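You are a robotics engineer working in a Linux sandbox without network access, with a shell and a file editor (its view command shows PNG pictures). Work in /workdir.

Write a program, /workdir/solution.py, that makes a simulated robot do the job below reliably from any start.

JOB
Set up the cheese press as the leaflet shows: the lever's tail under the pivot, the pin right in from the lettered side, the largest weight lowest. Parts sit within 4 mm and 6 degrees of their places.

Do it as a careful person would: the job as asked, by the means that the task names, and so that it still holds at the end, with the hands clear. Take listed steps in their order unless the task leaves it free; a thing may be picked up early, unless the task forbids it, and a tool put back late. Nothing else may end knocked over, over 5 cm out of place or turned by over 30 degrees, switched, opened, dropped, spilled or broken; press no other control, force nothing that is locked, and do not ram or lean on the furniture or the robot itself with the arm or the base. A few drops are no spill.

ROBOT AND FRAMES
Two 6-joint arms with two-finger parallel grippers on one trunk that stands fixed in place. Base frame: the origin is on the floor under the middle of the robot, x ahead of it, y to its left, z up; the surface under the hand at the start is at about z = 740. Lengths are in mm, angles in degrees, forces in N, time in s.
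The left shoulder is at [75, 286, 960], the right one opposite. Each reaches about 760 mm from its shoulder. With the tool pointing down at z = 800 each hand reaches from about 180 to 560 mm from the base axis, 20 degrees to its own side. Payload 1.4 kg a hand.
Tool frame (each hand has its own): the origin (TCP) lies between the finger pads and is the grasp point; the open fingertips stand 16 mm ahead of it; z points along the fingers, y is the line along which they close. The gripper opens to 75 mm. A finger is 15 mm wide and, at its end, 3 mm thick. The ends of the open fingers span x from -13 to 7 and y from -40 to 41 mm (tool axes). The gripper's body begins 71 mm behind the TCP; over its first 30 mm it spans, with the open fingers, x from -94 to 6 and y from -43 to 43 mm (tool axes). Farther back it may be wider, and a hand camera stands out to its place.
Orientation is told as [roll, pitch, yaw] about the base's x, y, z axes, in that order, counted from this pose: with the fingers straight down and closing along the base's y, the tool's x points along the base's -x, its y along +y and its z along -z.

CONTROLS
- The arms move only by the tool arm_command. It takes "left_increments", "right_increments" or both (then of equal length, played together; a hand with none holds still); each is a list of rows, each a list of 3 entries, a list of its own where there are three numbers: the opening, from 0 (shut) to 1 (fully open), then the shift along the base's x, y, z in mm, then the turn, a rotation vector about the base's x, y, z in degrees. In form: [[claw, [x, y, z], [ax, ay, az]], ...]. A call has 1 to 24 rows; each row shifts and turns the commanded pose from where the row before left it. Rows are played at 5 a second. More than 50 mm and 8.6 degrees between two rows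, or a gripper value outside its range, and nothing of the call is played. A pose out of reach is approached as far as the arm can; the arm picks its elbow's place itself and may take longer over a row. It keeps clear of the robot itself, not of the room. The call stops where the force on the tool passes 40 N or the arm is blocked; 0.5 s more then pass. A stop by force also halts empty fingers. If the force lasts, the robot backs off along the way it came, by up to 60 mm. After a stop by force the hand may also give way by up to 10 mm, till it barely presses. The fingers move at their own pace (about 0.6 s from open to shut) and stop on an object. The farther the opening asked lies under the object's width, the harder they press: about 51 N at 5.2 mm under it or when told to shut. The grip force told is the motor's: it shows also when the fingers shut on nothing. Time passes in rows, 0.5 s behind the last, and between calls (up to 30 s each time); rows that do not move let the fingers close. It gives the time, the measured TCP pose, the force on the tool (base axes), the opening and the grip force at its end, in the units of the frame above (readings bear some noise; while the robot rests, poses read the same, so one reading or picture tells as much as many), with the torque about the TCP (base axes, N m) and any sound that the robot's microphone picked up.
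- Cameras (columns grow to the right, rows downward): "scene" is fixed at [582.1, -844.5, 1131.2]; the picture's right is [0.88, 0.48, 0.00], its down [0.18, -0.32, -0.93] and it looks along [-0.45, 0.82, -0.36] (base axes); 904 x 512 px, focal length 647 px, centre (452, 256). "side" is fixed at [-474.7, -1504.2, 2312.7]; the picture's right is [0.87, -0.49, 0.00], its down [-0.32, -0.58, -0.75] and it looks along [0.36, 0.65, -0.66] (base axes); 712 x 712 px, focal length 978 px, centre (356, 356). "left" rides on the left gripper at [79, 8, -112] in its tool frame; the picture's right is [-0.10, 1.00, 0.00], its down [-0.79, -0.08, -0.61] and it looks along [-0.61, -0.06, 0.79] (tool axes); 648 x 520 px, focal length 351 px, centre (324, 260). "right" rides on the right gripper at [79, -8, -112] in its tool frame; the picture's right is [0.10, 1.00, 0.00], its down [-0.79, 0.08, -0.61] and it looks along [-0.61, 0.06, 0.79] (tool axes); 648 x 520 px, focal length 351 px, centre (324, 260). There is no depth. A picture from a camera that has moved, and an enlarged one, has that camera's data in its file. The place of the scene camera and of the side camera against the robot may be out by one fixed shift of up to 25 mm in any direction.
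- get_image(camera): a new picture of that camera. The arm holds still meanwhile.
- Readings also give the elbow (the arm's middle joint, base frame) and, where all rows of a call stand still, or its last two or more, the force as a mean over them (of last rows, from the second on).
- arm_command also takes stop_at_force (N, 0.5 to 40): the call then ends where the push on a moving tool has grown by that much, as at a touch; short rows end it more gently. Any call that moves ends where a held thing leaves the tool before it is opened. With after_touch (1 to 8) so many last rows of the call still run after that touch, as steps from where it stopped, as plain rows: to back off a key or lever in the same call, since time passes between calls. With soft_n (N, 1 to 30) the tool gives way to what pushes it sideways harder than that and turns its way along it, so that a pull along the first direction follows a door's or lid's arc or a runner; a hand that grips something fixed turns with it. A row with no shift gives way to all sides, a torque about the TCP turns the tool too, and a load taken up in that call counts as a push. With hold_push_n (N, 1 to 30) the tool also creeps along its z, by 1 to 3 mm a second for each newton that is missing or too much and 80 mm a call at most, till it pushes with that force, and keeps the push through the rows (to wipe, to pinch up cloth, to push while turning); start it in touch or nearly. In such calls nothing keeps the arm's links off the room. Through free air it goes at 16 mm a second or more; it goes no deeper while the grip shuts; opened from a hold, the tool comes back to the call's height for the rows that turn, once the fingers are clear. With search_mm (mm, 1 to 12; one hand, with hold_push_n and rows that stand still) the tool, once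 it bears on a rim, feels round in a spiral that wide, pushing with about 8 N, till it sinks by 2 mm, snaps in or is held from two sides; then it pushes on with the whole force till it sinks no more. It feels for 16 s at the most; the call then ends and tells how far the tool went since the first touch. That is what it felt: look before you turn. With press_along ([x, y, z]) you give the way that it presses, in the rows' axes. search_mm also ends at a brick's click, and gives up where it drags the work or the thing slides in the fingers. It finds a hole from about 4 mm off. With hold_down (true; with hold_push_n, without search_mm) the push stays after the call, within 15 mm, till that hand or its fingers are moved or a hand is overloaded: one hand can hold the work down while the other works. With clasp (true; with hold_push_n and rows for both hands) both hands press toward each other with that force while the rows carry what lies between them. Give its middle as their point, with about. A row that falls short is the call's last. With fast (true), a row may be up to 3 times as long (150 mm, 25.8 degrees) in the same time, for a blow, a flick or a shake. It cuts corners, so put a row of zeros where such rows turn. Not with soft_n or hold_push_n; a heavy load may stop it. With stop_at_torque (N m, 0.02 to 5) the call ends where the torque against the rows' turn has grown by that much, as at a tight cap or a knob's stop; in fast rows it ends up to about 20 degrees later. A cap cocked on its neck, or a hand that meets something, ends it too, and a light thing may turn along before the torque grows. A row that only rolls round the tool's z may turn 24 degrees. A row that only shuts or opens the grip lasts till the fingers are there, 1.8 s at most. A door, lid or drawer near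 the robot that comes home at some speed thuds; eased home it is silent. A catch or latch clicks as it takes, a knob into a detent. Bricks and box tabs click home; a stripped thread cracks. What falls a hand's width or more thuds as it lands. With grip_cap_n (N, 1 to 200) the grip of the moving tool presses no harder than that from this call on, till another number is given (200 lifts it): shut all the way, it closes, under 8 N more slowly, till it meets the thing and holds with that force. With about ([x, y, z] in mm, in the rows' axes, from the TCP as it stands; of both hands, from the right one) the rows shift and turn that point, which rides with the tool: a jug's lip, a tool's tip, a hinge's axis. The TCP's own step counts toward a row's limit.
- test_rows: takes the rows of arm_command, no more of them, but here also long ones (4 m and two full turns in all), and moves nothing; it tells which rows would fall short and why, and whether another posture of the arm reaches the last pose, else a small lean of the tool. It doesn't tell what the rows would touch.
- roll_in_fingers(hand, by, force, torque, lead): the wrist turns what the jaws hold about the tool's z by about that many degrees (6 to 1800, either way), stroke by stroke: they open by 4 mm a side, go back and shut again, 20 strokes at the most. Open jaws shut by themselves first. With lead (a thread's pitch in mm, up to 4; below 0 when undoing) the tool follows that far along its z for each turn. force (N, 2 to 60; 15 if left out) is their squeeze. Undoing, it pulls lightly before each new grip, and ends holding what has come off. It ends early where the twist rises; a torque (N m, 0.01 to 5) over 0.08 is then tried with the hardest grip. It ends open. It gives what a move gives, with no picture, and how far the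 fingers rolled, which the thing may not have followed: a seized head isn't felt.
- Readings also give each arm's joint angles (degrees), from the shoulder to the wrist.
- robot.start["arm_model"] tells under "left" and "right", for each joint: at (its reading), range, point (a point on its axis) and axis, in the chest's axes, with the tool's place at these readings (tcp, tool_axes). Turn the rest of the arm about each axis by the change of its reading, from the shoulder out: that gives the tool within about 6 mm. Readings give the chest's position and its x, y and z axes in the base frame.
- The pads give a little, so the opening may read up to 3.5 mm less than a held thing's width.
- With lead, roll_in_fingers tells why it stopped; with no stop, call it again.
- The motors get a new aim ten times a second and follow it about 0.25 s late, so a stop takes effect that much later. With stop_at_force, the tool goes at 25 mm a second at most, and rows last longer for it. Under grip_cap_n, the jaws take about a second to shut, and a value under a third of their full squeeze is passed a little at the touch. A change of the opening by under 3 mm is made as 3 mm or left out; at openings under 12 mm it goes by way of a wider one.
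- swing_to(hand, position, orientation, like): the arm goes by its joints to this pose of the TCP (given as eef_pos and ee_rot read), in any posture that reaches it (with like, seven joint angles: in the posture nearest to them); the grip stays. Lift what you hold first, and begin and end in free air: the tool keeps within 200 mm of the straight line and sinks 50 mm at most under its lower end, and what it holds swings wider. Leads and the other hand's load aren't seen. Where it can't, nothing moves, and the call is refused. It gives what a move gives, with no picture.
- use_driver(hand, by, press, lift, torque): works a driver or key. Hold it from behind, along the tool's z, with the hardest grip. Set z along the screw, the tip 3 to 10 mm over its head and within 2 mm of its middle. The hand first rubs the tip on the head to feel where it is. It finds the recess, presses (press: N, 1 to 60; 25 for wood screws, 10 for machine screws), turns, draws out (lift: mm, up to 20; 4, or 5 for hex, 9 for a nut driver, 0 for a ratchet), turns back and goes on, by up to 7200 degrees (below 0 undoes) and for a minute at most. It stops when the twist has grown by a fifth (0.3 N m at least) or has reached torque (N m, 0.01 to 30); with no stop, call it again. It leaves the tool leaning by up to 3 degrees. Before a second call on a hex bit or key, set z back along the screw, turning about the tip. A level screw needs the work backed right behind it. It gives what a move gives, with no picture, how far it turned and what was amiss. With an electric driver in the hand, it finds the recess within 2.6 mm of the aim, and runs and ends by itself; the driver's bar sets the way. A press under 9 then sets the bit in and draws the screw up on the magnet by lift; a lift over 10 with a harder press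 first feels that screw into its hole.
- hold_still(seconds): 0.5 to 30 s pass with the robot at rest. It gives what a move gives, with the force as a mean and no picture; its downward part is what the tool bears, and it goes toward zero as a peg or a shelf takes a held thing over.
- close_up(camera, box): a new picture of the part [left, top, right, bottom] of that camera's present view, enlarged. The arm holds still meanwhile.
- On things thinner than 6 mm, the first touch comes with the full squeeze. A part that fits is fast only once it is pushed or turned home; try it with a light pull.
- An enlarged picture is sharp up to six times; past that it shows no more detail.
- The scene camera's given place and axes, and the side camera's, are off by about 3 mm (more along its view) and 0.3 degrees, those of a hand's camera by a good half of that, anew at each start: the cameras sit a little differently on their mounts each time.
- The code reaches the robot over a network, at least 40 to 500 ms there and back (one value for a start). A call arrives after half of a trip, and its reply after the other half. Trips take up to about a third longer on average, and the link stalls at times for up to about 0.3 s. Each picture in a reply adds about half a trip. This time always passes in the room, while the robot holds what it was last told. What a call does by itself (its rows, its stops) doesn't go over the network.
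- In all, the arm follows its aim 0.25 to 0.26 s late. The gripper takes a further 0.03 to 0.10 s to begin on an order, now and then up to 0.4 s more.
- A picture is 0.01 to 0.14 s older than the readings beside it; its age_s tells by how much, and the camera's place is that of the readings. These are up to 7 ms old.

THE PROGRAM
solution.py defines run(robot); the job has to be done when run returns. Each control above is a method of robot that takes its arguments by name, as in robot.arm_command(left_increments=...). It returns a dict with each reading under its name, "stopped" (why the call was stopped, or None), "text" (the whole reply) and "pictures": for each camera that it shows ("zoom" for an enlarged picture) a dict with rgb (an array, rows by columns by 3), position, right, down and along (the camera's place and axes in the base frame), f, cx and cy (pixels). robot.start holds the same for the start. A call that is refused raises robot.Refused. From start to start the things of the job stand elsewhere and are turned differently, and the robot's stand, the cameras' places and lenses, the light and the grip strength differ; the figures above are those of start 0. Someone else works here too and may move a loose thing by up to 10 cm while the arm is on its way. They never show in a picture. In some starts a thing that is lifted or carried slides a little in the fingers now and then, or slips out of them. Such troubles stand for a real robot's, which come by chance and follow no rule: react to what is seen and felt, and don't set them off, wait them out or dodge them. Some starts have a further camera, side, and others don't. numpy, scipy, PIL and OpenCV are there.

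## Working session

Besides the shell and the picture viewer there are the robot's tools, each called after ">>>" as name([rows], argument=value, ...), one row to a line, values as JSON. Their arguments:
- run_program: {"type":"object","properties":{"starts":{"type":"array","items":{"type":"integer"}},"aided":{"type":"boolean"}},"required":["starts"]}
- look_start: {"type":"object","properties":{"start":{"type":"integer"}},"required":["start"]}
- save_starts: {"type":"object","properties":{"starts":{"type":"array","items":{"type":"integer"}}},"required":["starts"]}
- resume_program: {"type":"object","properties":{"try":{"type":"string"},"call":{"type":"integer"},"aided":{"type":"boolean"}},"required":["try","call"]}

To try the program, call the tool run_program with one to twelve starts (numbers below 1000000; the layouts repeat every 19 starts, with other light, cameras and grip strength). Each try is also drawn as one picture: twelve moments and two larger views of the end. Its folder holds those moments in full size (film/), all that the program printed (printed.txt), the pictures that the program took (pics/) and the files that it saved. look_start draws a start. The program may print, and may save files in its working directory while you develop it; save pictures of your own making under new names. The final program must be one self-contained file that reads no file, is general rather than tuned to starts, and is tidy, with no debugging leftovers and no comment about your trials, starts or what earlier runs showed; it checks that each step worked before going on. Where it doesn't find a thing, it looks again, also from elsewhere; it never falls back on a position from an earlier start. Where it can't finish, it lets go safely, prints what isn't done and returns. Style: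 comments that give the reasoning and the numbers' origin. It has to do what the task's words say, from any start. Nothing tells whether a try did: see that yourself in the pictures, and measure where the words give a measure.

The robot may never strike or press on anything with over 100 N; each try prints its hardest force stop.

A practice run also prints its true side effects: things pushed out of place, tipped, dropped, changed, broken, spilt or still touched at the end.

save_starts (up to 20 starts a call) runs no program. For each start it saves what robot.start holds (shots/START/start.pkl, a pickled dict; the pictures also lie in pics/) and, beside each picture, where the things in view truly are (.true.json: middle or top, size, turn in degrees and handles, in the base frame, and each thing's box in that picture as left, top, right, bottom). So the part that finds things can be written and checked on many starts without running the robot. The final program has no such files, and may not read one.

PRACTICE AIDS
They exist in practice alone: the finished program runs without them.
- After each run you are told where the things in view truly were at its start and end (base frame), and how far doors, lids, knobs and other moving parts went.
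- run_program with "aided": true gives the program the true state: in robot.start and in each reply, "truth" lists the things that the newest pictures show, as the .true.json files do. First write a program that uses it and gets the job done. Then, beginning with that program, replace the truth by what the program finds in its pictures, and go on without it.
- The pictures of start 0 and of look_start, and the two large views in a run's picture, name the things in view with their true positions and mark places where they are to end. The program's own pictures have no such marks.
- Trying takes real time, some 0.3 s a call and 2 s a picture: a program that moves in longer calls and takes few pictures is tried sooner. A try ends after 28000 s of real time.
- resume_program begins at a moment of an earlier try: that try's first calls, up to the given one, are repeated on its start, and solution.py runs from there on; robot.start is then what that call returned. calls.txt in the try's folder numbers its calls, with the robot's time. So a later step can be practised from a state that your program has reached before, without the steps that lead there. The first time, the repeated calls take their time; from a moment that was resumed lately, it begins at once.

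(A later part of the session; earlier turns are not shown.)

```bash
cd /workdir; cat src/j_job.py src/i_arm.py
```

```text
# ----------------------------------------------------------------------------------------- the job

class Job:
    # Tool poses (x, y, z, lean, yaw) from which the left hand sees its half of the table; the right hand
    # takes their mirror images.  They pass over the press's post and short of the leaflet.
    LOOKOUTS = [(330, 300, 1020, 15, 0), (400, 440, 1005, 0, -75), (440, 290, 1000, 0, -90), (400, 150, 1000, 0, -100)]
    PARKING = (260, 430, 1000, 0, 0)

    def __init__(self, robot):
        self.robot, self.world = robot, World(robot.start)
        self.planner = Planner(self.world)
        self.arms = {hand: Arm(robot, self.world, hand) for hand in HANDS}
        self.parked, self.done = set(), []

    # Looking

    def picture(self, camera):
        return View(camera, self.robot.get_image(camera=camera)['pictures'][camera], self.world.posture)

    def go_to(self, hand, tool, opening, load=None):
        for other in HANDS.keys() - self.parked - {hand}:
            self.park(other)
        self.parked.discard(hand)
        way = self.planner.way(hand, tool, opening, load)
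        self.arms[hand].opening = 0 if load else opening
        self.arms[hand].travel(way)

    @staticmethod
    def lookout(hand, x, y, z, lean, yaw):
        return frame([x, HANDS[hand] * y, z], rot(HANDS[hand] * yaw * Z) @ rot(-lean * Y) @ DOWN)

    def park(self, hand):
        if hand not in self.parked:
            way = self.planner.way(hand, self.lookout(hand, *self.PARKING), 75)
            self.arms[hand].opening = 75
            self.arms[hand].travel(way)
            self.parked.add(hand)

    def survey(self):
        """Look over the table with both hands, and find everything on it."""
        world, views = self.world, {hand: [] for hand in HANDS}
        for hand in reversed(HANDS):
            for lookout in self.LOOKOUTS:
                self.go_to(hand, self.lookout(hand, *lookout), 75)
                views[hand].append(self.picture(hand))
                world.support(views[hand][-1], hand, 0)     # the fingers tell how the camera sits
        self.park('left')
        left, right = views['left'] + views['right'], views['right'] + views['left']
        scene, now = self.picture('scene'), world.posture
        # Large plain things come first and put the arms right.  Then the boards tell where the rest can lie.
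        stages = [((8, 3), [('mold', right), ('follower', right), ('pan', left), ('plate', left), ('lever', left)]),
                  ((0.5, 0.1), [('base', right[3::-1] + left[:4]), ('right board', right[:4]), ('left board', left[:4])]),
                  ((2, 2), [(name, right) for name in (*WEIGHTS, 'pin', 'plunger', 'holder')]),
                  ((0.5, 0.1), [('leaflet', [scene] + left[::-1])])]
        for doubt, searches in stages:
            for name, pictures in searches:
                half = {'right board': {'high': (820, 0)}, 'left board': {'low': (120, 0)}}.get(name, {})
                if not world.find(name, pictures, upright_rests(name), doubt, **half) and name in ROUND:
                    world.find(name, pictures, tilted_rests(name), (6, 7))
            for view in right + [scene]:
                world.study(view)
        world.assume(now)
        self.planner.fixtures += [(shape, world.pose(name)) for name, shape in RESTS.items() if name in world.mean]

    def look(self, hand, *names):
        """Take a picture with a hand's camera; gives the fits.  These things may have shifted a little."""
        for name in names:
            self.world.loosen(name, spread(0.3, 0.3))
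        self.view = self.picture(hand)
        return self.world.study(self.view)

    def seen(self, fits, name, shift=6, turn=8):
        """Whether the last picture shows the thing, if need be somewhat off its place."""
        if name in fits and fits[name].taken:
            return True
        twin = self.world.copy()
        twin.loosen(name, spread(shift, turn))
        if not twin.support(self.view, name, 0.1):
            return False
        vars(self.world).update(vars(twin))
        return True

    def find_near(self, name, views):
        """Search round the place where a thing was: someone may have moved it by 100 mm."""
        place = self.world.pose(name)[:2, 3]
        doubt = (0.5, 0.1) if name in FLOORS else (2, 2)
        return (self.world.find(name, views, upright_rests(name), doubt, place - 150, place + 150) or
                name in ROUND and self.world.find(name, views, tilted_rests(name), (6, 7), place - 150, place + 150))

    def search(self, name):
        """Look for a thing from all lookouts."""
        world = self.world
        for hand in sorted(HANDS, key=lambda hand: -HANDS[hand] * (world.pose(name)[1, 3] if name in world.mean else 0)):
            views = []
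            for lookout in self.LOOKOUTS:
                self.go_to(hand, self.lookout(hand, *lookout), 75)
                self.look(hand)
                views.append(self.view)
            now, doubt = world.posture, (0.5, 0.1) if name in FLOORS else (2, 2)
            found = (world.find(name, views, upright_rests(name), doubt) or
                     name in ROUND and world.find(name, views, tilted_rests(name), (6, 7)))
            world.assume(now)
            if found:
                return
        raise Failure(f'the {name} is nowhere to be seen')

    # Handling

    def take(self, name, plan):
        """Grip a part and lift it."""
        world, hand, grip, arm = self.world, plan.hand, plan.grip, self.arms[plan.hand]
        world.mean[name] = world.mean[name] @ plan.likeness
        self.go_to(hand, backed(world.pose(name) @ grip.pose, HOVER), opening_to_take(grip.width))
        for distance in (HOVER, 22, 0, 0):
            if not self.seen(self.look(hand, name), name):
                if distance < HOVER:
                    arm.glide(backed(world.pose(hand), HOVER - distance))
                    self.look(hand)
                if not self.find_near(name, [self.view]):
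                    self.search(name)
                raise Failure(f'the {name} has moved')
            tool = world.pose(name) @ grip.pose
            if distance == HOVER:
                arm.glide(backed(tool, 22))
            elif distance or norm(world.pose(hand)[:3, 3] - tool[:3, 3]) > 1.2:
                arm.glide(tool)
            else:
                break
        width = arm.grip(0)
        world.attach(name, hand)
        world.loosen(name, spread(1.5, 2.5))
        arm.glide(backed(world.pose(hand), HOVER))
        if abs(width - grip.width + 1) > 5 or not self.seen(self.look(hand, name), name):
            raise Failure(f'the {name} did not come with the fingers')

    def tool_for(self, name, hand, pose):
        """Where the tool has to be for the part that it holds to have this pose."""
        return pose @ inv(self.world.relative(name, hand)[0])

    def miss(self, name, stop):
        """The shift of the stop's point and the turn that would bring the part there, in the stop's axes."""
        return difference(inv(stop.pose) @ self.world.pose(name) @ frame(stop.point), frame(stop.point))

    def glance(self, name):
        """Take an enlarged picture of a part and its surroundings with the scene camera."""
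        scene = self.robot.start['pictures']['scene']
        middle = apply(self.world.relative(name, 'scene camera')[0], SHAPES[name].middle)
        size = np.array(scene['rgb'].shape[1::-1])
        half = size / 2 * min(1, (SHAPES[name].radius + 110) * scene['f'] / middle[2] / (size[0] / 2))
        centre = np.clip(middle[:2] * scene['f'] / middle[2] + [scene['cx'], scene['cy']], half, size - half)
        reply = self.robot.close_up(camera='scene', box=np.r_[centre - half, centre + half].round().astype(int).tolist())
        return self.world.study(View('scene', reply['pictures']['zoom'], self.world.posture))

    def watch(self, name, hand):
        """Look at the held part and at where it is to go."""
        fits = self.look(hand, name, *self.done[-1:])
        self.seen(fits, name, 3, 5)
        return fits

    def step(self, name, hand, stop, limit):
        """Move the held part towards a stop, by no more than the limit."""
        change = self.miss(name, stop)
        change[:3] *= min(1, limit / norm(change[:3]))
        # The wrist sticks and slips on tiny turns, so the last 0.4 degrees are left alone.
        change[3:] *= max(0, 1 - 0.4 / norm(change[3:]))
        lead = inv(stop.pose) @ self.world.pose(name) @ frame(stop.point)
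        self.arms[hand].glide(self.tool_for(name, hand, stop.pose @ nudged(lead, change) @ frame(-stop.point)))
        self.watch(name, hand)

    def feed(self, name, hand, route):
        """Lead the held part through the stops of route(), which follows what the pictures show.

        Where the part is held up, it goes back to the last free stop and tries again a little to one side.
        """
        index, tries, jams = 1, 0, 0
        while index < len(route()):
            aside = frame(0.6 * (jams > 1) * np.cos(2.4 * jams + np.array([0, np.pi / 2, 0])))

            def stop():
                stop = route()[index]
                return stop._replace(pose=stop.pose @ aside) if index < len(route()) - 2 else stop

            self.step(name, hand, stop(), 2.5 if stop().tight and tries else np.inf)
            tries += 1
            if (abs(self.miss(name, stop())[:3]) < stop().slack).all() and norm(self.miss(name, stop())[3:]) < 2.5:
                index, tries = index + 1, 0
                if not route()[index - 1].tight and index + 1 < len(route()) and route()[index + 1].tight > route()[index].tight:
                    self.glance(name)
            elif tries == (2 if stop().tight else 8):
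                jams, tries = jams + 1, 0
                if jams > 7:
                    raise Failure(f'the {name} does not go in')
                index = max([0] + [i for i in range(index) if not route()[i].tight]) - 1
                index = max(index, 0)

    def bring(self, name, plan):
        """Carry the held part to its place, or to where it is to be put down, and let go."""
        world, hand, arm = self.world, plan.hand, self.arms[plan.hand]

        def route():
            if not plan.home:
                return route_down(plan.pose)
            return [stop._replace(pose=stop.pose @ plan.pose) for stop in route_home(world, name)]

        self.go_to(hand, self.tool_for(name, hand, route()[0].pose), plan.grip.width, name)
        if not self.seen(self.watch(name, hand), name):
            raise Failure(f'the {name} has slipped')
        self.feed(name, hand, route)
        arm.grip(opening_to_leave(plan.grip.width))
        world.attach(name, 'base' if plan.home else None)
        world.loosen(name, spread(0.8, 1.5))
        arm.glide(backed(world.pose(hand), HOVER))
        if not self.seen(self.look(hand, name, *self.done[-1:]), name):
            raise Failure(f'the {name} is not where it was left')
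        if plan.home:
            self.glance(name)

    def install(self, name):
        world = self.world
        for _ in range(8):
            try:
                if name not in world.mean:
                    self.search(name)
                hand = world.parent[name]
                if hand in HANDS:
                    grip = Grip(world.relative(hand, name)[0], self.width, 0)
                    plan = self.planner.choose(name, (hand, grip))
                    self.bring(name, plan)
                    if plan.home:
                        self.done.append(name)
                        return
                else:
                    plan = self.planner.choose(name)
                    self.width = plan.grip.width
                    self.take(name, plan)
            except Failure as trouble:
                print(f'{name}: {trouble}')
                if 'moved' not in str(trouble):
                    raise
        raise Failure(f'the {name} would not go to its place')


def run(robot):
    job = Job(robot)
    try:
        job.survey()
        for name in ORDER:
            job.install(name)
    except Failure as trouble:
        print(f'Not done: {", ".join(name for name in ORDER if name not in job.done)} ({trouble})')
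        return
    for hand in HANDS:
        job.park(hand)
# ------------------------------------------------------------------------------------------ motion

class Arm:
    """Moves one arm.

    The tool rests some millimetres off its aim and strays by about half a millimetre with each move.
    So every move is a change from the present readings, and a fine one is repeated until it is good.
    """
    QUICK, GENTLE = 34.0, 6.0   # greatest steps of a row, in mm; 5.5 mm count as a degree, as in a row's limits

    def __init__(self, robot, world, hand):
        self.robot, self.world, self.hand = robot, world, hand
        self.opening = 75.0

    def send(self, steps):
        rows = [[self.opening / 75, step[:3].tolist(), step[3:].tolist()] for step in np.array(steps)]
        reply = self.robot.arm_command(**{self.hand + '_increments': rows})
        self.world.assume(self.world.posture_of(reply))
        if reply['stopped'] or any('out of reach' in key for key in reply):
            raise Failure(f"the {self.hand} arm stopped short ({reply['stopped'] or 'out of reach'})")

    def follow(self, legs, pace):
        """Go along lines of joint readings, easing in and out of each, and let the arm come to rest."""
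        def steps_of(joints):
            tools = self.world.chains[self.hand].tool(joints)
            return np.array([difference(a, b) for a, b in zip(tools, tools[1:])])

        calls = [[]]
        for leg in legs:
            steps = steps_of(leg)
            rows = np.pi / 2 * len(steps) * max(norm(steps[:, :3]).max(), 5.5 * norm(steps[:, 3:]).max()) / pace
            pieces = int(rows // 19) + 1    # a call has 24 rows at the most
            eased = (1 - np.cos(np.linspace(0, np.pi, int(rows / pieces) + 3))) / 2
            for piece in range(pieces if rows > 0.01 else 0):
                shares = (piece + eased) / pieces * len(steps)
                if len(calls[-1]) + len(eased) > 22:
                    calls.append([])
                calls[-1].extend(steps_of(np.transpose([np.interp(shares, range(len(leg)), joint) for joint in leg.T])))
        calls[-1].extend(np.zeros((2, 6)))
        for steps in calls:
            self.send(steps)

    def travel(self, way):
        self.follow([np.linspace(a, b, 5) for a, b in zip(way, way[1:])], self.QUICK)

    def glide(self, *tools):
        """Move the tool gently in straight lines."""
        tools = [self.world.pose(self.hand), *tools]
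        lines = [np.array([between(a, b, share) for share in np.linspace(0, 1, 7)]) for a, b in zip(tools, tools[1:])]
        self.follow([self.world.joints_for(self.hand, line)[0] for line in lines], self.GENTLE)

    def grip(self, opening):
        """Move the fingers; gives the opening that they come to."""
        self.opening = opening
        self.send(np.zeros((4, 6)))
        return self.world.posture[self.hand][1]
```

```bash
cd /workdir; cat src/a_geometry.py src/b_models.py
```

```text
"""Set up the lever cheese press in the order of its leaflet.

Every thing has a solid model.  One Kalman filter holds the poses of the things and the errors of
both arms, and corrects them from the edges in each picture.  Grips and ways are searched with the
arm's kinematics and the same models.  Lengths are in mm, angles in degrees; a pose is a 4 x 4 matrix.
"""
import copy
from collections import namedtuple
from functools import cached_property, lru_cache

import cv2
import numpy as np
from scipy.linalg import block_diag
from scipy.spatial import ConvexHull
from scipy.spatial.transform import Rotation

X, Y, Z = np.eye(3)
HANDS = {'left': 1, 'right': -1}    # with the sign of their side's y
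TABLE = 740.0                       # height of the table top, from the task
DOWN = np.diag([-1.0, 1.0, -1.0])   # tool axes at roll = pitch = yaw = 0, from the task


class Failure(Exception):
    """A step did not work."""


# ---------------------------------------------------------------------------------------- geometry

def rot(vector):
    return Rotation.from_rotvec(vector, degrees=True).as_matrix()


def rotvec(pose):
    return Rotation.from_matrix(pose[..., :3, :3]).as_rotvec(degrees=True)


def frame(place=(0, 0, 0), turn=(0, 0, 0)):
    """Pose from a place and a rotation vector (or a matrix that is nearly a rotation)."""
    pose, turn = np.eye(4), np.asarray(turn, float)
    pose[:3, :3] = Rotation.from_matrix(turn).as_matrix() if turn.ndim == 2 else rot(turn)
    pose[:3, 3] = place
    return pose


def hinge(point, axis, angles):
    """Poses that turn about a line by each of the angles."""
    k = np.cross(np.eye(3), axis)
    a = np.radians(np.asarray(angles, float))[..., None, None]
    poses = np.zeros(a.shape[:-2] + (4, 4))
    poses[..., :3, :3] = np.eye(3) + np.sin(a) * k + (1 - np.cos(a)) * (k @ k)
    poses[..., :3, 3] = point - poses[..., :3, :3] @ point
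    poses[..., 3, 3] = 1
    return poses


def spin(angles):
    return hinge(np.zeros(3), Z, angles)


def inv(pose):
    return np.linalg.inv(pose)


def apply(pose, points):
    points = np.asarray(points, float)
    offset = pose[..., :3, 3] if points.ndim == 1 else pose[..., None, :3, 3]
    return points @ np.swapaxes(pose[..., :3, :3], -1, -2) + offset


def norm(vectors):
    return np.linalg.norm(vectors, axis=-1)


def unit(vectors):
    vectors = np.asarray(vectors, float)
    return vectors / np.maximum(norm(vectors), 1e-12)[..., None]


def wrap(angles):
    return (angles + 180) % 360 - 180


def angle_about(axis, u, v):
    """Turn about the axis that brings u towards v."""
    sine = np.cross(u, v) @ axis
    return np.degrees(np.arctan2(sine, (u * v).sum(-1) - (u @ axis) * (v @ axis)))


def yaw_of(pose):
    return np.degrees(np.arctan2(pose[1, 0], pose[0, 0]))


def tilt_of(pose):
    return np.degrees(np.arccos(np.clip(pose[2, 2], -1, 1)))


def least_turn(u, v):
    """The smallest rotation that brings direction u onto direction v."""
    axis = unit(np.cross(u, v))
    return rot(axis * angle_about(axis, np.asarray(u, float), np.asarray(v, float)))


def nudged(pose, change):
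    """The pose shifted and turned about its own origin, both in its parent's axes."""
    return frame(pose[:3, 3] + change[:3], rot(change[3:]) @ pose[:3, :3])


def difference(a, b):
    """The change that nudges pose a into pose b."""
    return np.r_[b[:3, 3] - a[:3, 3], rotvec(b @ inv(a))]


def between(a, b, share):
    return nudged(a, share * difference(a, b))


def raised(pose, height):
    return frame(Z * height) @ pose


def twist_map(point, axes):
    """Maps a small shift and turn about a point, in these axes, to a twist about the origin."""
    turn = np.radians(axes)
    return np.block([[axes, np.cross(point, turn.T).T], [np.zeros((3, 3)), turn]])


def spaced(low, high, step):
    return np.linspace(low, high, int(np.ceil(abs(high - low) / step)) + 1)


def circle(radius, z, step):
    a = spaced(0, 2 * np.pi, step / max(radius, step))[:-1]
    return np.c_[radius * np.cos(a), radius * np.sin(a), np.full(len(a), z)]


UPRIGHT, ALONG_X, ALONG_Y = frame(), frame(turn=90 * Y), frame(turn=-90 * X)


class Shape:
    """Solid pieces (they hide and collide), points on their skin, and the edges that show.

    An edge has a weight: 1 for a rim or an outline, less for a crease or a foot in its own shadow.
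    """
    FINE = 0.4      # edge points lie this far apart: about a pixel of a hand camera at the fingers
    COARSE = 5.0    # skin points lie this far apart

    def __init__(self):
        self.hulls, self.tubes, self.sides = [], [], []
        self.skin = np.zeros((0, 3))
        self.edges = np.zeros((0, 7))   # point, tangent, weight

    @cached_property
    def middle(self):
        return (self.skin.min(0) + self.skin.max(0)) / 2

    @cached_property
    def radius(self):
        return norm(self.skin - self.middle).max()

    @cached_property
    def paint(self):
        """Points that have the thing's colour."""
        return self.skin

    def hull(self, corners):
        self.hulls.append(np.unique(ConvexHull(corners).equations.round(4), axis=0))
        self.skin = np.vstack([self.skin, corners])
        return self

    def box(self, low, high, step=COARSE):
        self.hulls.append(np.c_[np.vstack([-np.eye(3), np.eye(3)]), np.r_[low, np.negative(high)]])
        grid = np.stack(np.meshgrid(*(spaced(a, b, step) for a, b in zip(low, high))), -1).reshape(-1, 3)
        self.skin = np.vstack([self.skin, grid[((grid == low) | (grid == high)).any(1)]])
        return self

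    def tube(self, inner, outer, z0, z1, at=UPRIGHT):
        self.tubes.append((inv(at), inner, outer, z0, z1))
        rings = [circle(r, z, self.COARSE) for r in spaced(inner, outer, 2 * self.COARSE) for z in (z0, z1)]
        rings += [circle(outer, z, self.COARSE) for z in spaced(z0, z1, 2 * self.COARSE)[1:-1]]
        self.skin = np.vstack([self.skin, apply(at, np.vstack(rings))])
        return self

    def path(self, corners, weight=1.0, closed=False):
        corners = np.array(corners, float)
        for a, b in list(zip(corners, np.roll(corners, -1, 0)))[:None if closed else -1]:
            self.edges = np.vstack([self.edges, self.line(a, b, weight)])
        return self

    def ring(self, radius, z, weight=1.0, at=UPRIGHT):
        points = circle(radius, z, self.FINE)
        tangents = unit(np.cross(Z, points)) @ at[:3, :3].T
        self.edges = np.vstack([self.edges, np.c_[apply(at, points), tangents, np.full(len(points), weight)]])
        return self

    def side(self, r0, z0, r1, z1, at=UPRIGHT):
        """The outline of a cylinder or cone, which depends on the eye."""
        self.sides.append((at, r0, z0, r1, z1))
        return self

    def drum(self, inner, outer, z0, z1, foot=0.3, at=UPRIGHT):
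        self.tube(inner, outer, z0, z1, at).side(outer, z0, outer, z1, at).ring(outer, z1, 1.0, at)
        return self.ring(outer, z0, foot, at) if foot else self

    def line(self, a, b, weight):
        share = spaced(0, 1, self.FINE / norm(b - a))[1:-1, None]
        return np.c_[a + share * (b - a), np.tile(np.r_[unit(b - a), weight], (len(share), 1))]

    def edges_from(self, eye):
        edges = [self.edges]
        for at, r0, z0, r1, z1 in self.sides:
            x, y, z = apply(inv(at), eye)
            cosine = (r0 + (r1 - r0) * (z - z0) / (z1 - z0)) / max(np.hypot(x, y), 1e-6)
            if abs(cosine) < 1:
                for a in np.arctan2(y, x) + np.arccos(cosine) * np.array([1, -1]):
                    out = np.array([np.cos(a), np.sin(a), 0])
                    edges.append(self.line(apply(at, r0 * out + z0 * Z), apply(at, r1 * out + z1 * Z), 1.0))
        return np.vstack(edges)

    def hides(self, points, eye, grow=-0.3):
        """Which lines of sight pass through the solid; shrunk a little, it leaves its own edges free."""
        rays, hidden = eye - points, np.zeros(len(points), bool)
        for planes in self.hulls:
            slope = rays @ planes[:, :3].T + 1e-9
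            cut = (grow - points @ planes[:, :3].T - planes[:, 3]) / slope
            enter, leave = np.where(slope < 0, cut, 0).max(1), np.where(slope > 0, cut, 1).min(1)
            hidden |= enter.clip(0) < leave.clip(None, 1)
        for into, inner, outer, z0, z1 in self.tubes:
            p, v = apply(into, points), rays @ into[:3, :3].T + 1e-9
            cuts = (np.array([[z0 - grow], [z1 + grow]]) - p[:, 2]) / v[:, 2]
            enter, leave = cuts.min(0).clip(0), cuts.max(0).clip(None, 1)
            p, v = p[:, :2], v[:, :2]
            nearest = np.clip(-(p * v).sum(1) / (v * v).sum(1), enter, np.maximum(enter, leave))
            radii = norm(p + np.array([nearest, enter, leave])[..., None] * v)
            hidden |= (enter < leave) & (radii[0] < outer + grow) & (radii.max(0) > inner - grow * (inner > 0))
        return hidden

    def distance(self, points):
        """Distance of points from the solid, negative inside (exact for boxes and tubes)."""
        gaps = [points @ planes[:, :3].T + planes[:, 3] for planes in self.hulls]
        for into, inner, outer, z0, z1 in self.tubes:
            p = apply(into, points)
            r = np.hypot(p[:, 0], p[:, 1])
            radial = np.maximum(inner - r, r - outer) if inner else r - outer
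            gaps.append(np.c_[radial, np.maximum(z0 - p[:, 2], p[:, 2] - z1)])
        return np.min([norm(g.clip(0)) + g.max(1).clip(None, 0) for g in gaps], 0)


class Balls:
    """A solid made of balls (x, y, z, radius), for the parts of the robot."""

    def __init__(self, balls):
        self.centres, self.radii = balls[:, :3], balls[:, 3]
        self.middle = self.centres.mean(0)
        self.radius = (norm(self.centres - self.middle) + self.radii).max()

    def hides(self, points, eye, grow):
        rays, offsets = (points - eye)[:, None], self.centres - eye
        share = ((rays * offsets).sum(-1) / (rays * rays).sum(-1)).clip(0, 1)
        return (norm(share[..., None] * rays - offsets) < self.radii + grow).any(1)

    def distance(self, points):
        return (norm(points[:, None] - self.centres) - self.radii).min(1)


# ------------------------------------------------------------------------------------------ models
# All sizes of the kit and of the hand were measured in enlarged pictures.  A thing's origin is the
# middle of its foot, unless its function says otherwise.

def rectangle(x0, x1, y, z):
    return [[x0, -y, z], [x1, -y, z], [x1, y, z], [x0, y, z]]


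def base_shape():
    """Origin on the table under the mold's axis; x runs along the lever, the lettered side is -y."""
    s = Shape().box([-109.7, -75, 0], [210.8, 75, 21], 12)
    s.path(rectangle(-109.7, 210.8, 75, 20.8), closed=True).path(rectangle(-109.7, 210.6, 74.8, 0), 0.3, True)
    # The post: its slot is 18 wide, begins at z = 127 and has a back wall at x = -98.
    s.box([-110, -24.5, 22], [-70, 24.5, 127], 10).box([-110, -9, 127], [-98, 9, 185], 10)
    s.box([-110, -24.5, 127], [-70, -9, 185], 10).box([-110, 9, 127], [-70, 24.5, 185], 10)
    half = [(-110, 24.5), (-70, 24.5), (-70, 9), (-98, 9)]
    s.path([[x, y, 185] for x, y in half] + [[x, -y, 185] for x, y in half[::-1]], closed=True)
    s.path([[-70, -9, 127], [-70, 9, 127]])
    pivot = frame([-83, 0, 168.5]) @ ALONG_Y
    s.tube(0, 5, -26.5, 26.5, pivot).side(5, -9, 5, 9, pivot)
    for sign in (1, -1):
        s.ring(5, sign * 26.3, 1.0, pivot)
        for x, y in half[:3]:
            s.path([[x, sign * y, 22], [x, sign * y, 185]], 1.0 if y > 9 else 0.5)
        for x in (-47.4, 47.4):
            peg = frame([x, sign * 47.4, 0])
            s.tube(0, 4, 22, 31, peg).side(4, 22, 4, 30.5, peg).ring(4, 22, 0.5, peg).ring(3.7, 30.4, 0.5, peg)
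    return s


def pan_shape():
    s = Shape().drum(59, 62.1, 3.7, 18.7).tube(0, 59.5, 0, 4.5)
    return s.ring(59.1, 18.4).ring(58.9, 4.5, 0.3)


def plate_shape():
    s = Shape().drum(0, 57.4, 1.5, 5.8).drum(48, 50.9, 5.9, 21)
    return s.ring(48.2, 20.6, 0.6).ring(47.8, 5.9, 0.3)


def mold_shape():
    """The curd fills it up to z = 45."""
    s = Shape().drum(42.8, 46.5, 1, 68.6, 0.6).tube(0, 44, 0, 45)
    return s.ring(42.7, 67.4, 0.5)


def follower_shape():
    return Shape().drum(0, 42, 0.6, 12.1).drum(11.3, 20, 12.3, 36.2).ring(11.2, 34.8).ring(12.8, 36.2, 0.3)


def plunger_shape():
    """The lever passes along x; the holes lie along y at z = 62."""
    s = Shape().drum(0, 11, 0, 38).box([-13.7, -17, 38], [13.7, 17, 50])
    s.box([-13.7, -17, 50], [13.7, -8.7, 76]).box([-13.7, 8.7, 50], [13.7, 17, 76])
    half = [(17, 38), (17, 76), (8.7, 76), (8.7, 50)]
    fork = half + [(-y, z) for y, z in half[::-1]]
    for x in (-13.7, 13.7):
        s.path([[x, y, z] for y, z in fork], closed=True)
    for y, z in fork:
        s.path([[-13.7, y, z], [13.7, y, z]])
    for y in (-17, -8.7, 8.7, 17):
        s.ring(4.0, y, 1.5, frame([0, 0, 62]) @ ALONG_Y)
    return s


def lever_shape():
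    """Origin under its hole, x from the tail to the spike.  Its long edges weigh less: they fit either way round."""
    s = Shape().box([-97, -8, 0], [195, 8, 24])
    for x in (-93.5, 195):
        s.path([[x, -8, 0], [x, -8, 24], [x, 8, 24], [x, 8, 0]], 1.0 if x > 0 else 0.7)
    for y in (-8, 8):
        s.path([[-93.5, y, 24], [195, y, 24]], 0.4).path([[-93.5, y, 0], [195, y, 0]], 0.25)
        s.ring(4.3, y, 1.5, frame([0, 0, 12]) @ ALONG_Y)
    spike = frame([SPIKE, 0, 0])
    s.drum(0, 15, 24, 26, 0, spike).tube(0, 4, 26, 74, spike).side(4, 26, 4, 72, spike)
    return s.ring(2.2, 74, 0.3, spike)


def pin_shape():
    """Origin on its axis under the head, x towards the tip; the head's flats face z."""
    a = np.radians(np.arange(0, 360, 60))
    back, front = (np.c_[np.full(6, x), 10.4 * np.cos(a), 10.4 * np.sin(a)] for x in (-18, 0))
    s = Shape().hull(np.vstack([back, front])).path(back, closed=True).path(front, closed=True)
    for p, q in zip(back, front):
        s.path([p, q])
    s.skin = np.vstack([s.skin] + [(back + (x + 18) * X) * [1, 0.99, 0.99] for x in (-15, -12, -9, -6, -3)])
    s.paint = s.skin[12:]   # the shank is of steel
    return s.tube(0, 3.5, 0, 40, ALONG_X).side(3.5, 0, 3.5, 37, ALONG_X).side(3.5, 37, 1.3, 42, ALONG_X)


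def weight_shape(radius):
    return Shape().drum(4.5, radius, 0, 14).ring(4.5, 12.5).ring(5.7, 14, 0.5)


def board_shape():
    s = Shape().box([-110, -150, 0], [110, 150, 10], 20)
    return s.path(rectangle(-110, 110, 150, 9.7), closed=True).path(rectangle(-110, 110, 150, 0.3), 0.3, True)


def holder_shape():
    """The ring on the right parts board that the plunger may stand in."""
    return Shape().drum(12, 20, 0, 14).ring(12, 14)


def leaflet_shape():
    """Origin under the middle of the sheet's lower edge; the sheet leans back along x."""
    sheet = np.array([[0, -210, 4], [0, 210, 4], [151, 210, 264], [151, -210, 264]], float)
    s = Shape().hull(np.vstack([sheet, [[193, y, 0] for y in (-210, 0, 210)]])).path(sheet, closed=True)
    s.skin = np.array([[151 * h, y, 5 + 260 * h] for h in spaced(0.03, 0.97, 0.08) for y in spaced(-203, 203, 30)])
    return s


@lru_cache(maxsize=8)
def hand_shape(opening):
    """What the hand hides and shows, in the tool frame; a finger is a thin triangle with its back towards -x."""
    s = Shape().box([-100, -45, -100], [10, 45, -64], 40).tube(0, 32, -190, -100, frame([-45, 0, 0]))
    back = [(5.3, 0, 15.8), (-5.6, 0, 15.8), (-19, 0, 0.3), (-29.2, 0, -16), (-42, 0, -35.7)]
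    side = [(5.3, 3.2, 13.8), (6.8, 5.6, -7.7), (7.4, 7, -15.7), (9.8, 17.8, -47.7)]
    waist = [back[3], side[2], (7.4, 0, -16), (-29.2, 3, -16)]
    root = [(10, 0, -64), (10, 22.5, -62), (-60, 0, -64), (-60, 22, -64)]
    for sign in (1, -1):
        tip, middle, end, back_edge, side_edge = ((np.array(corners) + Y * opening / 2) * [1, sign, 1]
                                                  for corners in (back[:3] + side[:2], waist, root, back, side))
        s.hull(np.vstack([tip, middle])).hull(np.vstack([middle, end])).path(back_edge).path(side_edge)
    return s


def hand_balls(opening, side):
    """The hand with its camera as balls (x, y, z, radius) in the tool frame."""
    balls = []
    for z in (14.2, 11, 7, 2, -3, -9, -16, -24, -33, -43, -55):
        half = np.interp(-z, [-14, 8, 16, 55], [1.6, 2.8, 3.5, 11])
        back = np.interp(-z, [-15.8, -0.3, 16, 29, 40, 45], [-6, -19.5, -32, -50, -72, -96])
        front = np.interp(-z, [-14, 55], [5.3, 10])
        for x in spaced(back + half, front - half, max(5, 2 * half)):
            balls += [(x, sign * (opening / 2 + half), z, half) for sign in (1, -1)]
    balls += [(x, y, -80, 18) for x in (-90, -63, -37, -10) for y in (-33, 0, 33)]
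    balls += [(-45, 0, z, 33) for z in (-115, -145, -175)] + [(-90, 0, -110, 20)]
    balls += [(x, 4 * side, -125, 8) for x in (0, 15, 30, 45, 60, 72)] + [(89, 9 * side, -123, 18)]
    return np.array(balls, float)


SPIKE = 170.0   # the spike's place along the lever
WEIGHTS = {'large weight': 29.0, 'medium weight': 24.0, 'small weight': 19.0}
SHAPES = {'base': base_shape(), 'pan': pan_shape(), 'plate': plate_shape(), 'mold': mold_shape(),
          'follower': follower_shape(), 'plunger': plunger_shape(), 'lever': lever_shape(), 'pin': pin_shape(),
          **{name: weight_shape(radius) for name, radius in WEIGHTS.items()},
          'left board': board_shape(), 'right board': board_shape(), 'holder': holder_shape(),
          'leaflet': leaflet_shape()}
ROUND = ('pan', 'plate', 'mold', 'follower', 'holder', *WEIGHTS)
FLOORS = {'left board': (-110, 110, 150, 10), 'right board': (-110, 110, 150, 10), 'base': (-110, 210, 75, 22)}
# The blocks on the parts boards that the lever and the pin lie on or between, in the axes of those two.
RESTS = {'lever': Shape().box([-60, -17, 0], [-40, 17, 8]).box([100, -17, 0], [120, 17, 8]),
         'pin': Shape().box([21, -12, -9], [29, 12, -3.5])}
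# The beam with the mast and the feet of both arms on it, in the chest's axes.  The beam is drawn 22 mm
# too large, because the robot's own guard keeps the hands that far from it.
TRUNK = Shape().box([-162, -472, -182], [162, 472, -73], 200).tube(0, 35, -95, 520)
TRUNK.tube(0, 55, -95, 40, frame([60, 300, 0])).tube(0, 55, -95, 40, frame([60, -300, 0]))

# Colours as ranges of CIE L, a, b, wide enough for shade and for a camera's cast.  The table
# (a about -9) falls into none of them.
WOOD, GREY = ((25, 100), (-6, 14), (7, 45)), ((30, 100), (-4.5, 5), (-14, 13))
IRON, BROWN = ((8, 80), (-4.5, 5), (-16, 7)), ((12, 88), (5, 45), (3, 55))
BLUE, BRASS = ((8, 80), (-12, 25), (-70, -14)), ((20, 100), (-18, 18), (28, 95))
ANY = ((0, 100), (-128, 128), (-128, 128))
COLOURS = {'base': WOOD, 'pan': GREY, 'plate': BLUE, 'mold': GREY, 'follower': BROWN, 'plunger': WOOD,
           'lever': BROWN, 'pin': BRASS, **{name: IRON for name in WEIGHTS}, 'left board': WOOD,
           'right board': WOOD, 'holder': BROWN, 'leaflet': GREY, 'left': ANY, 'right': ANY}
```

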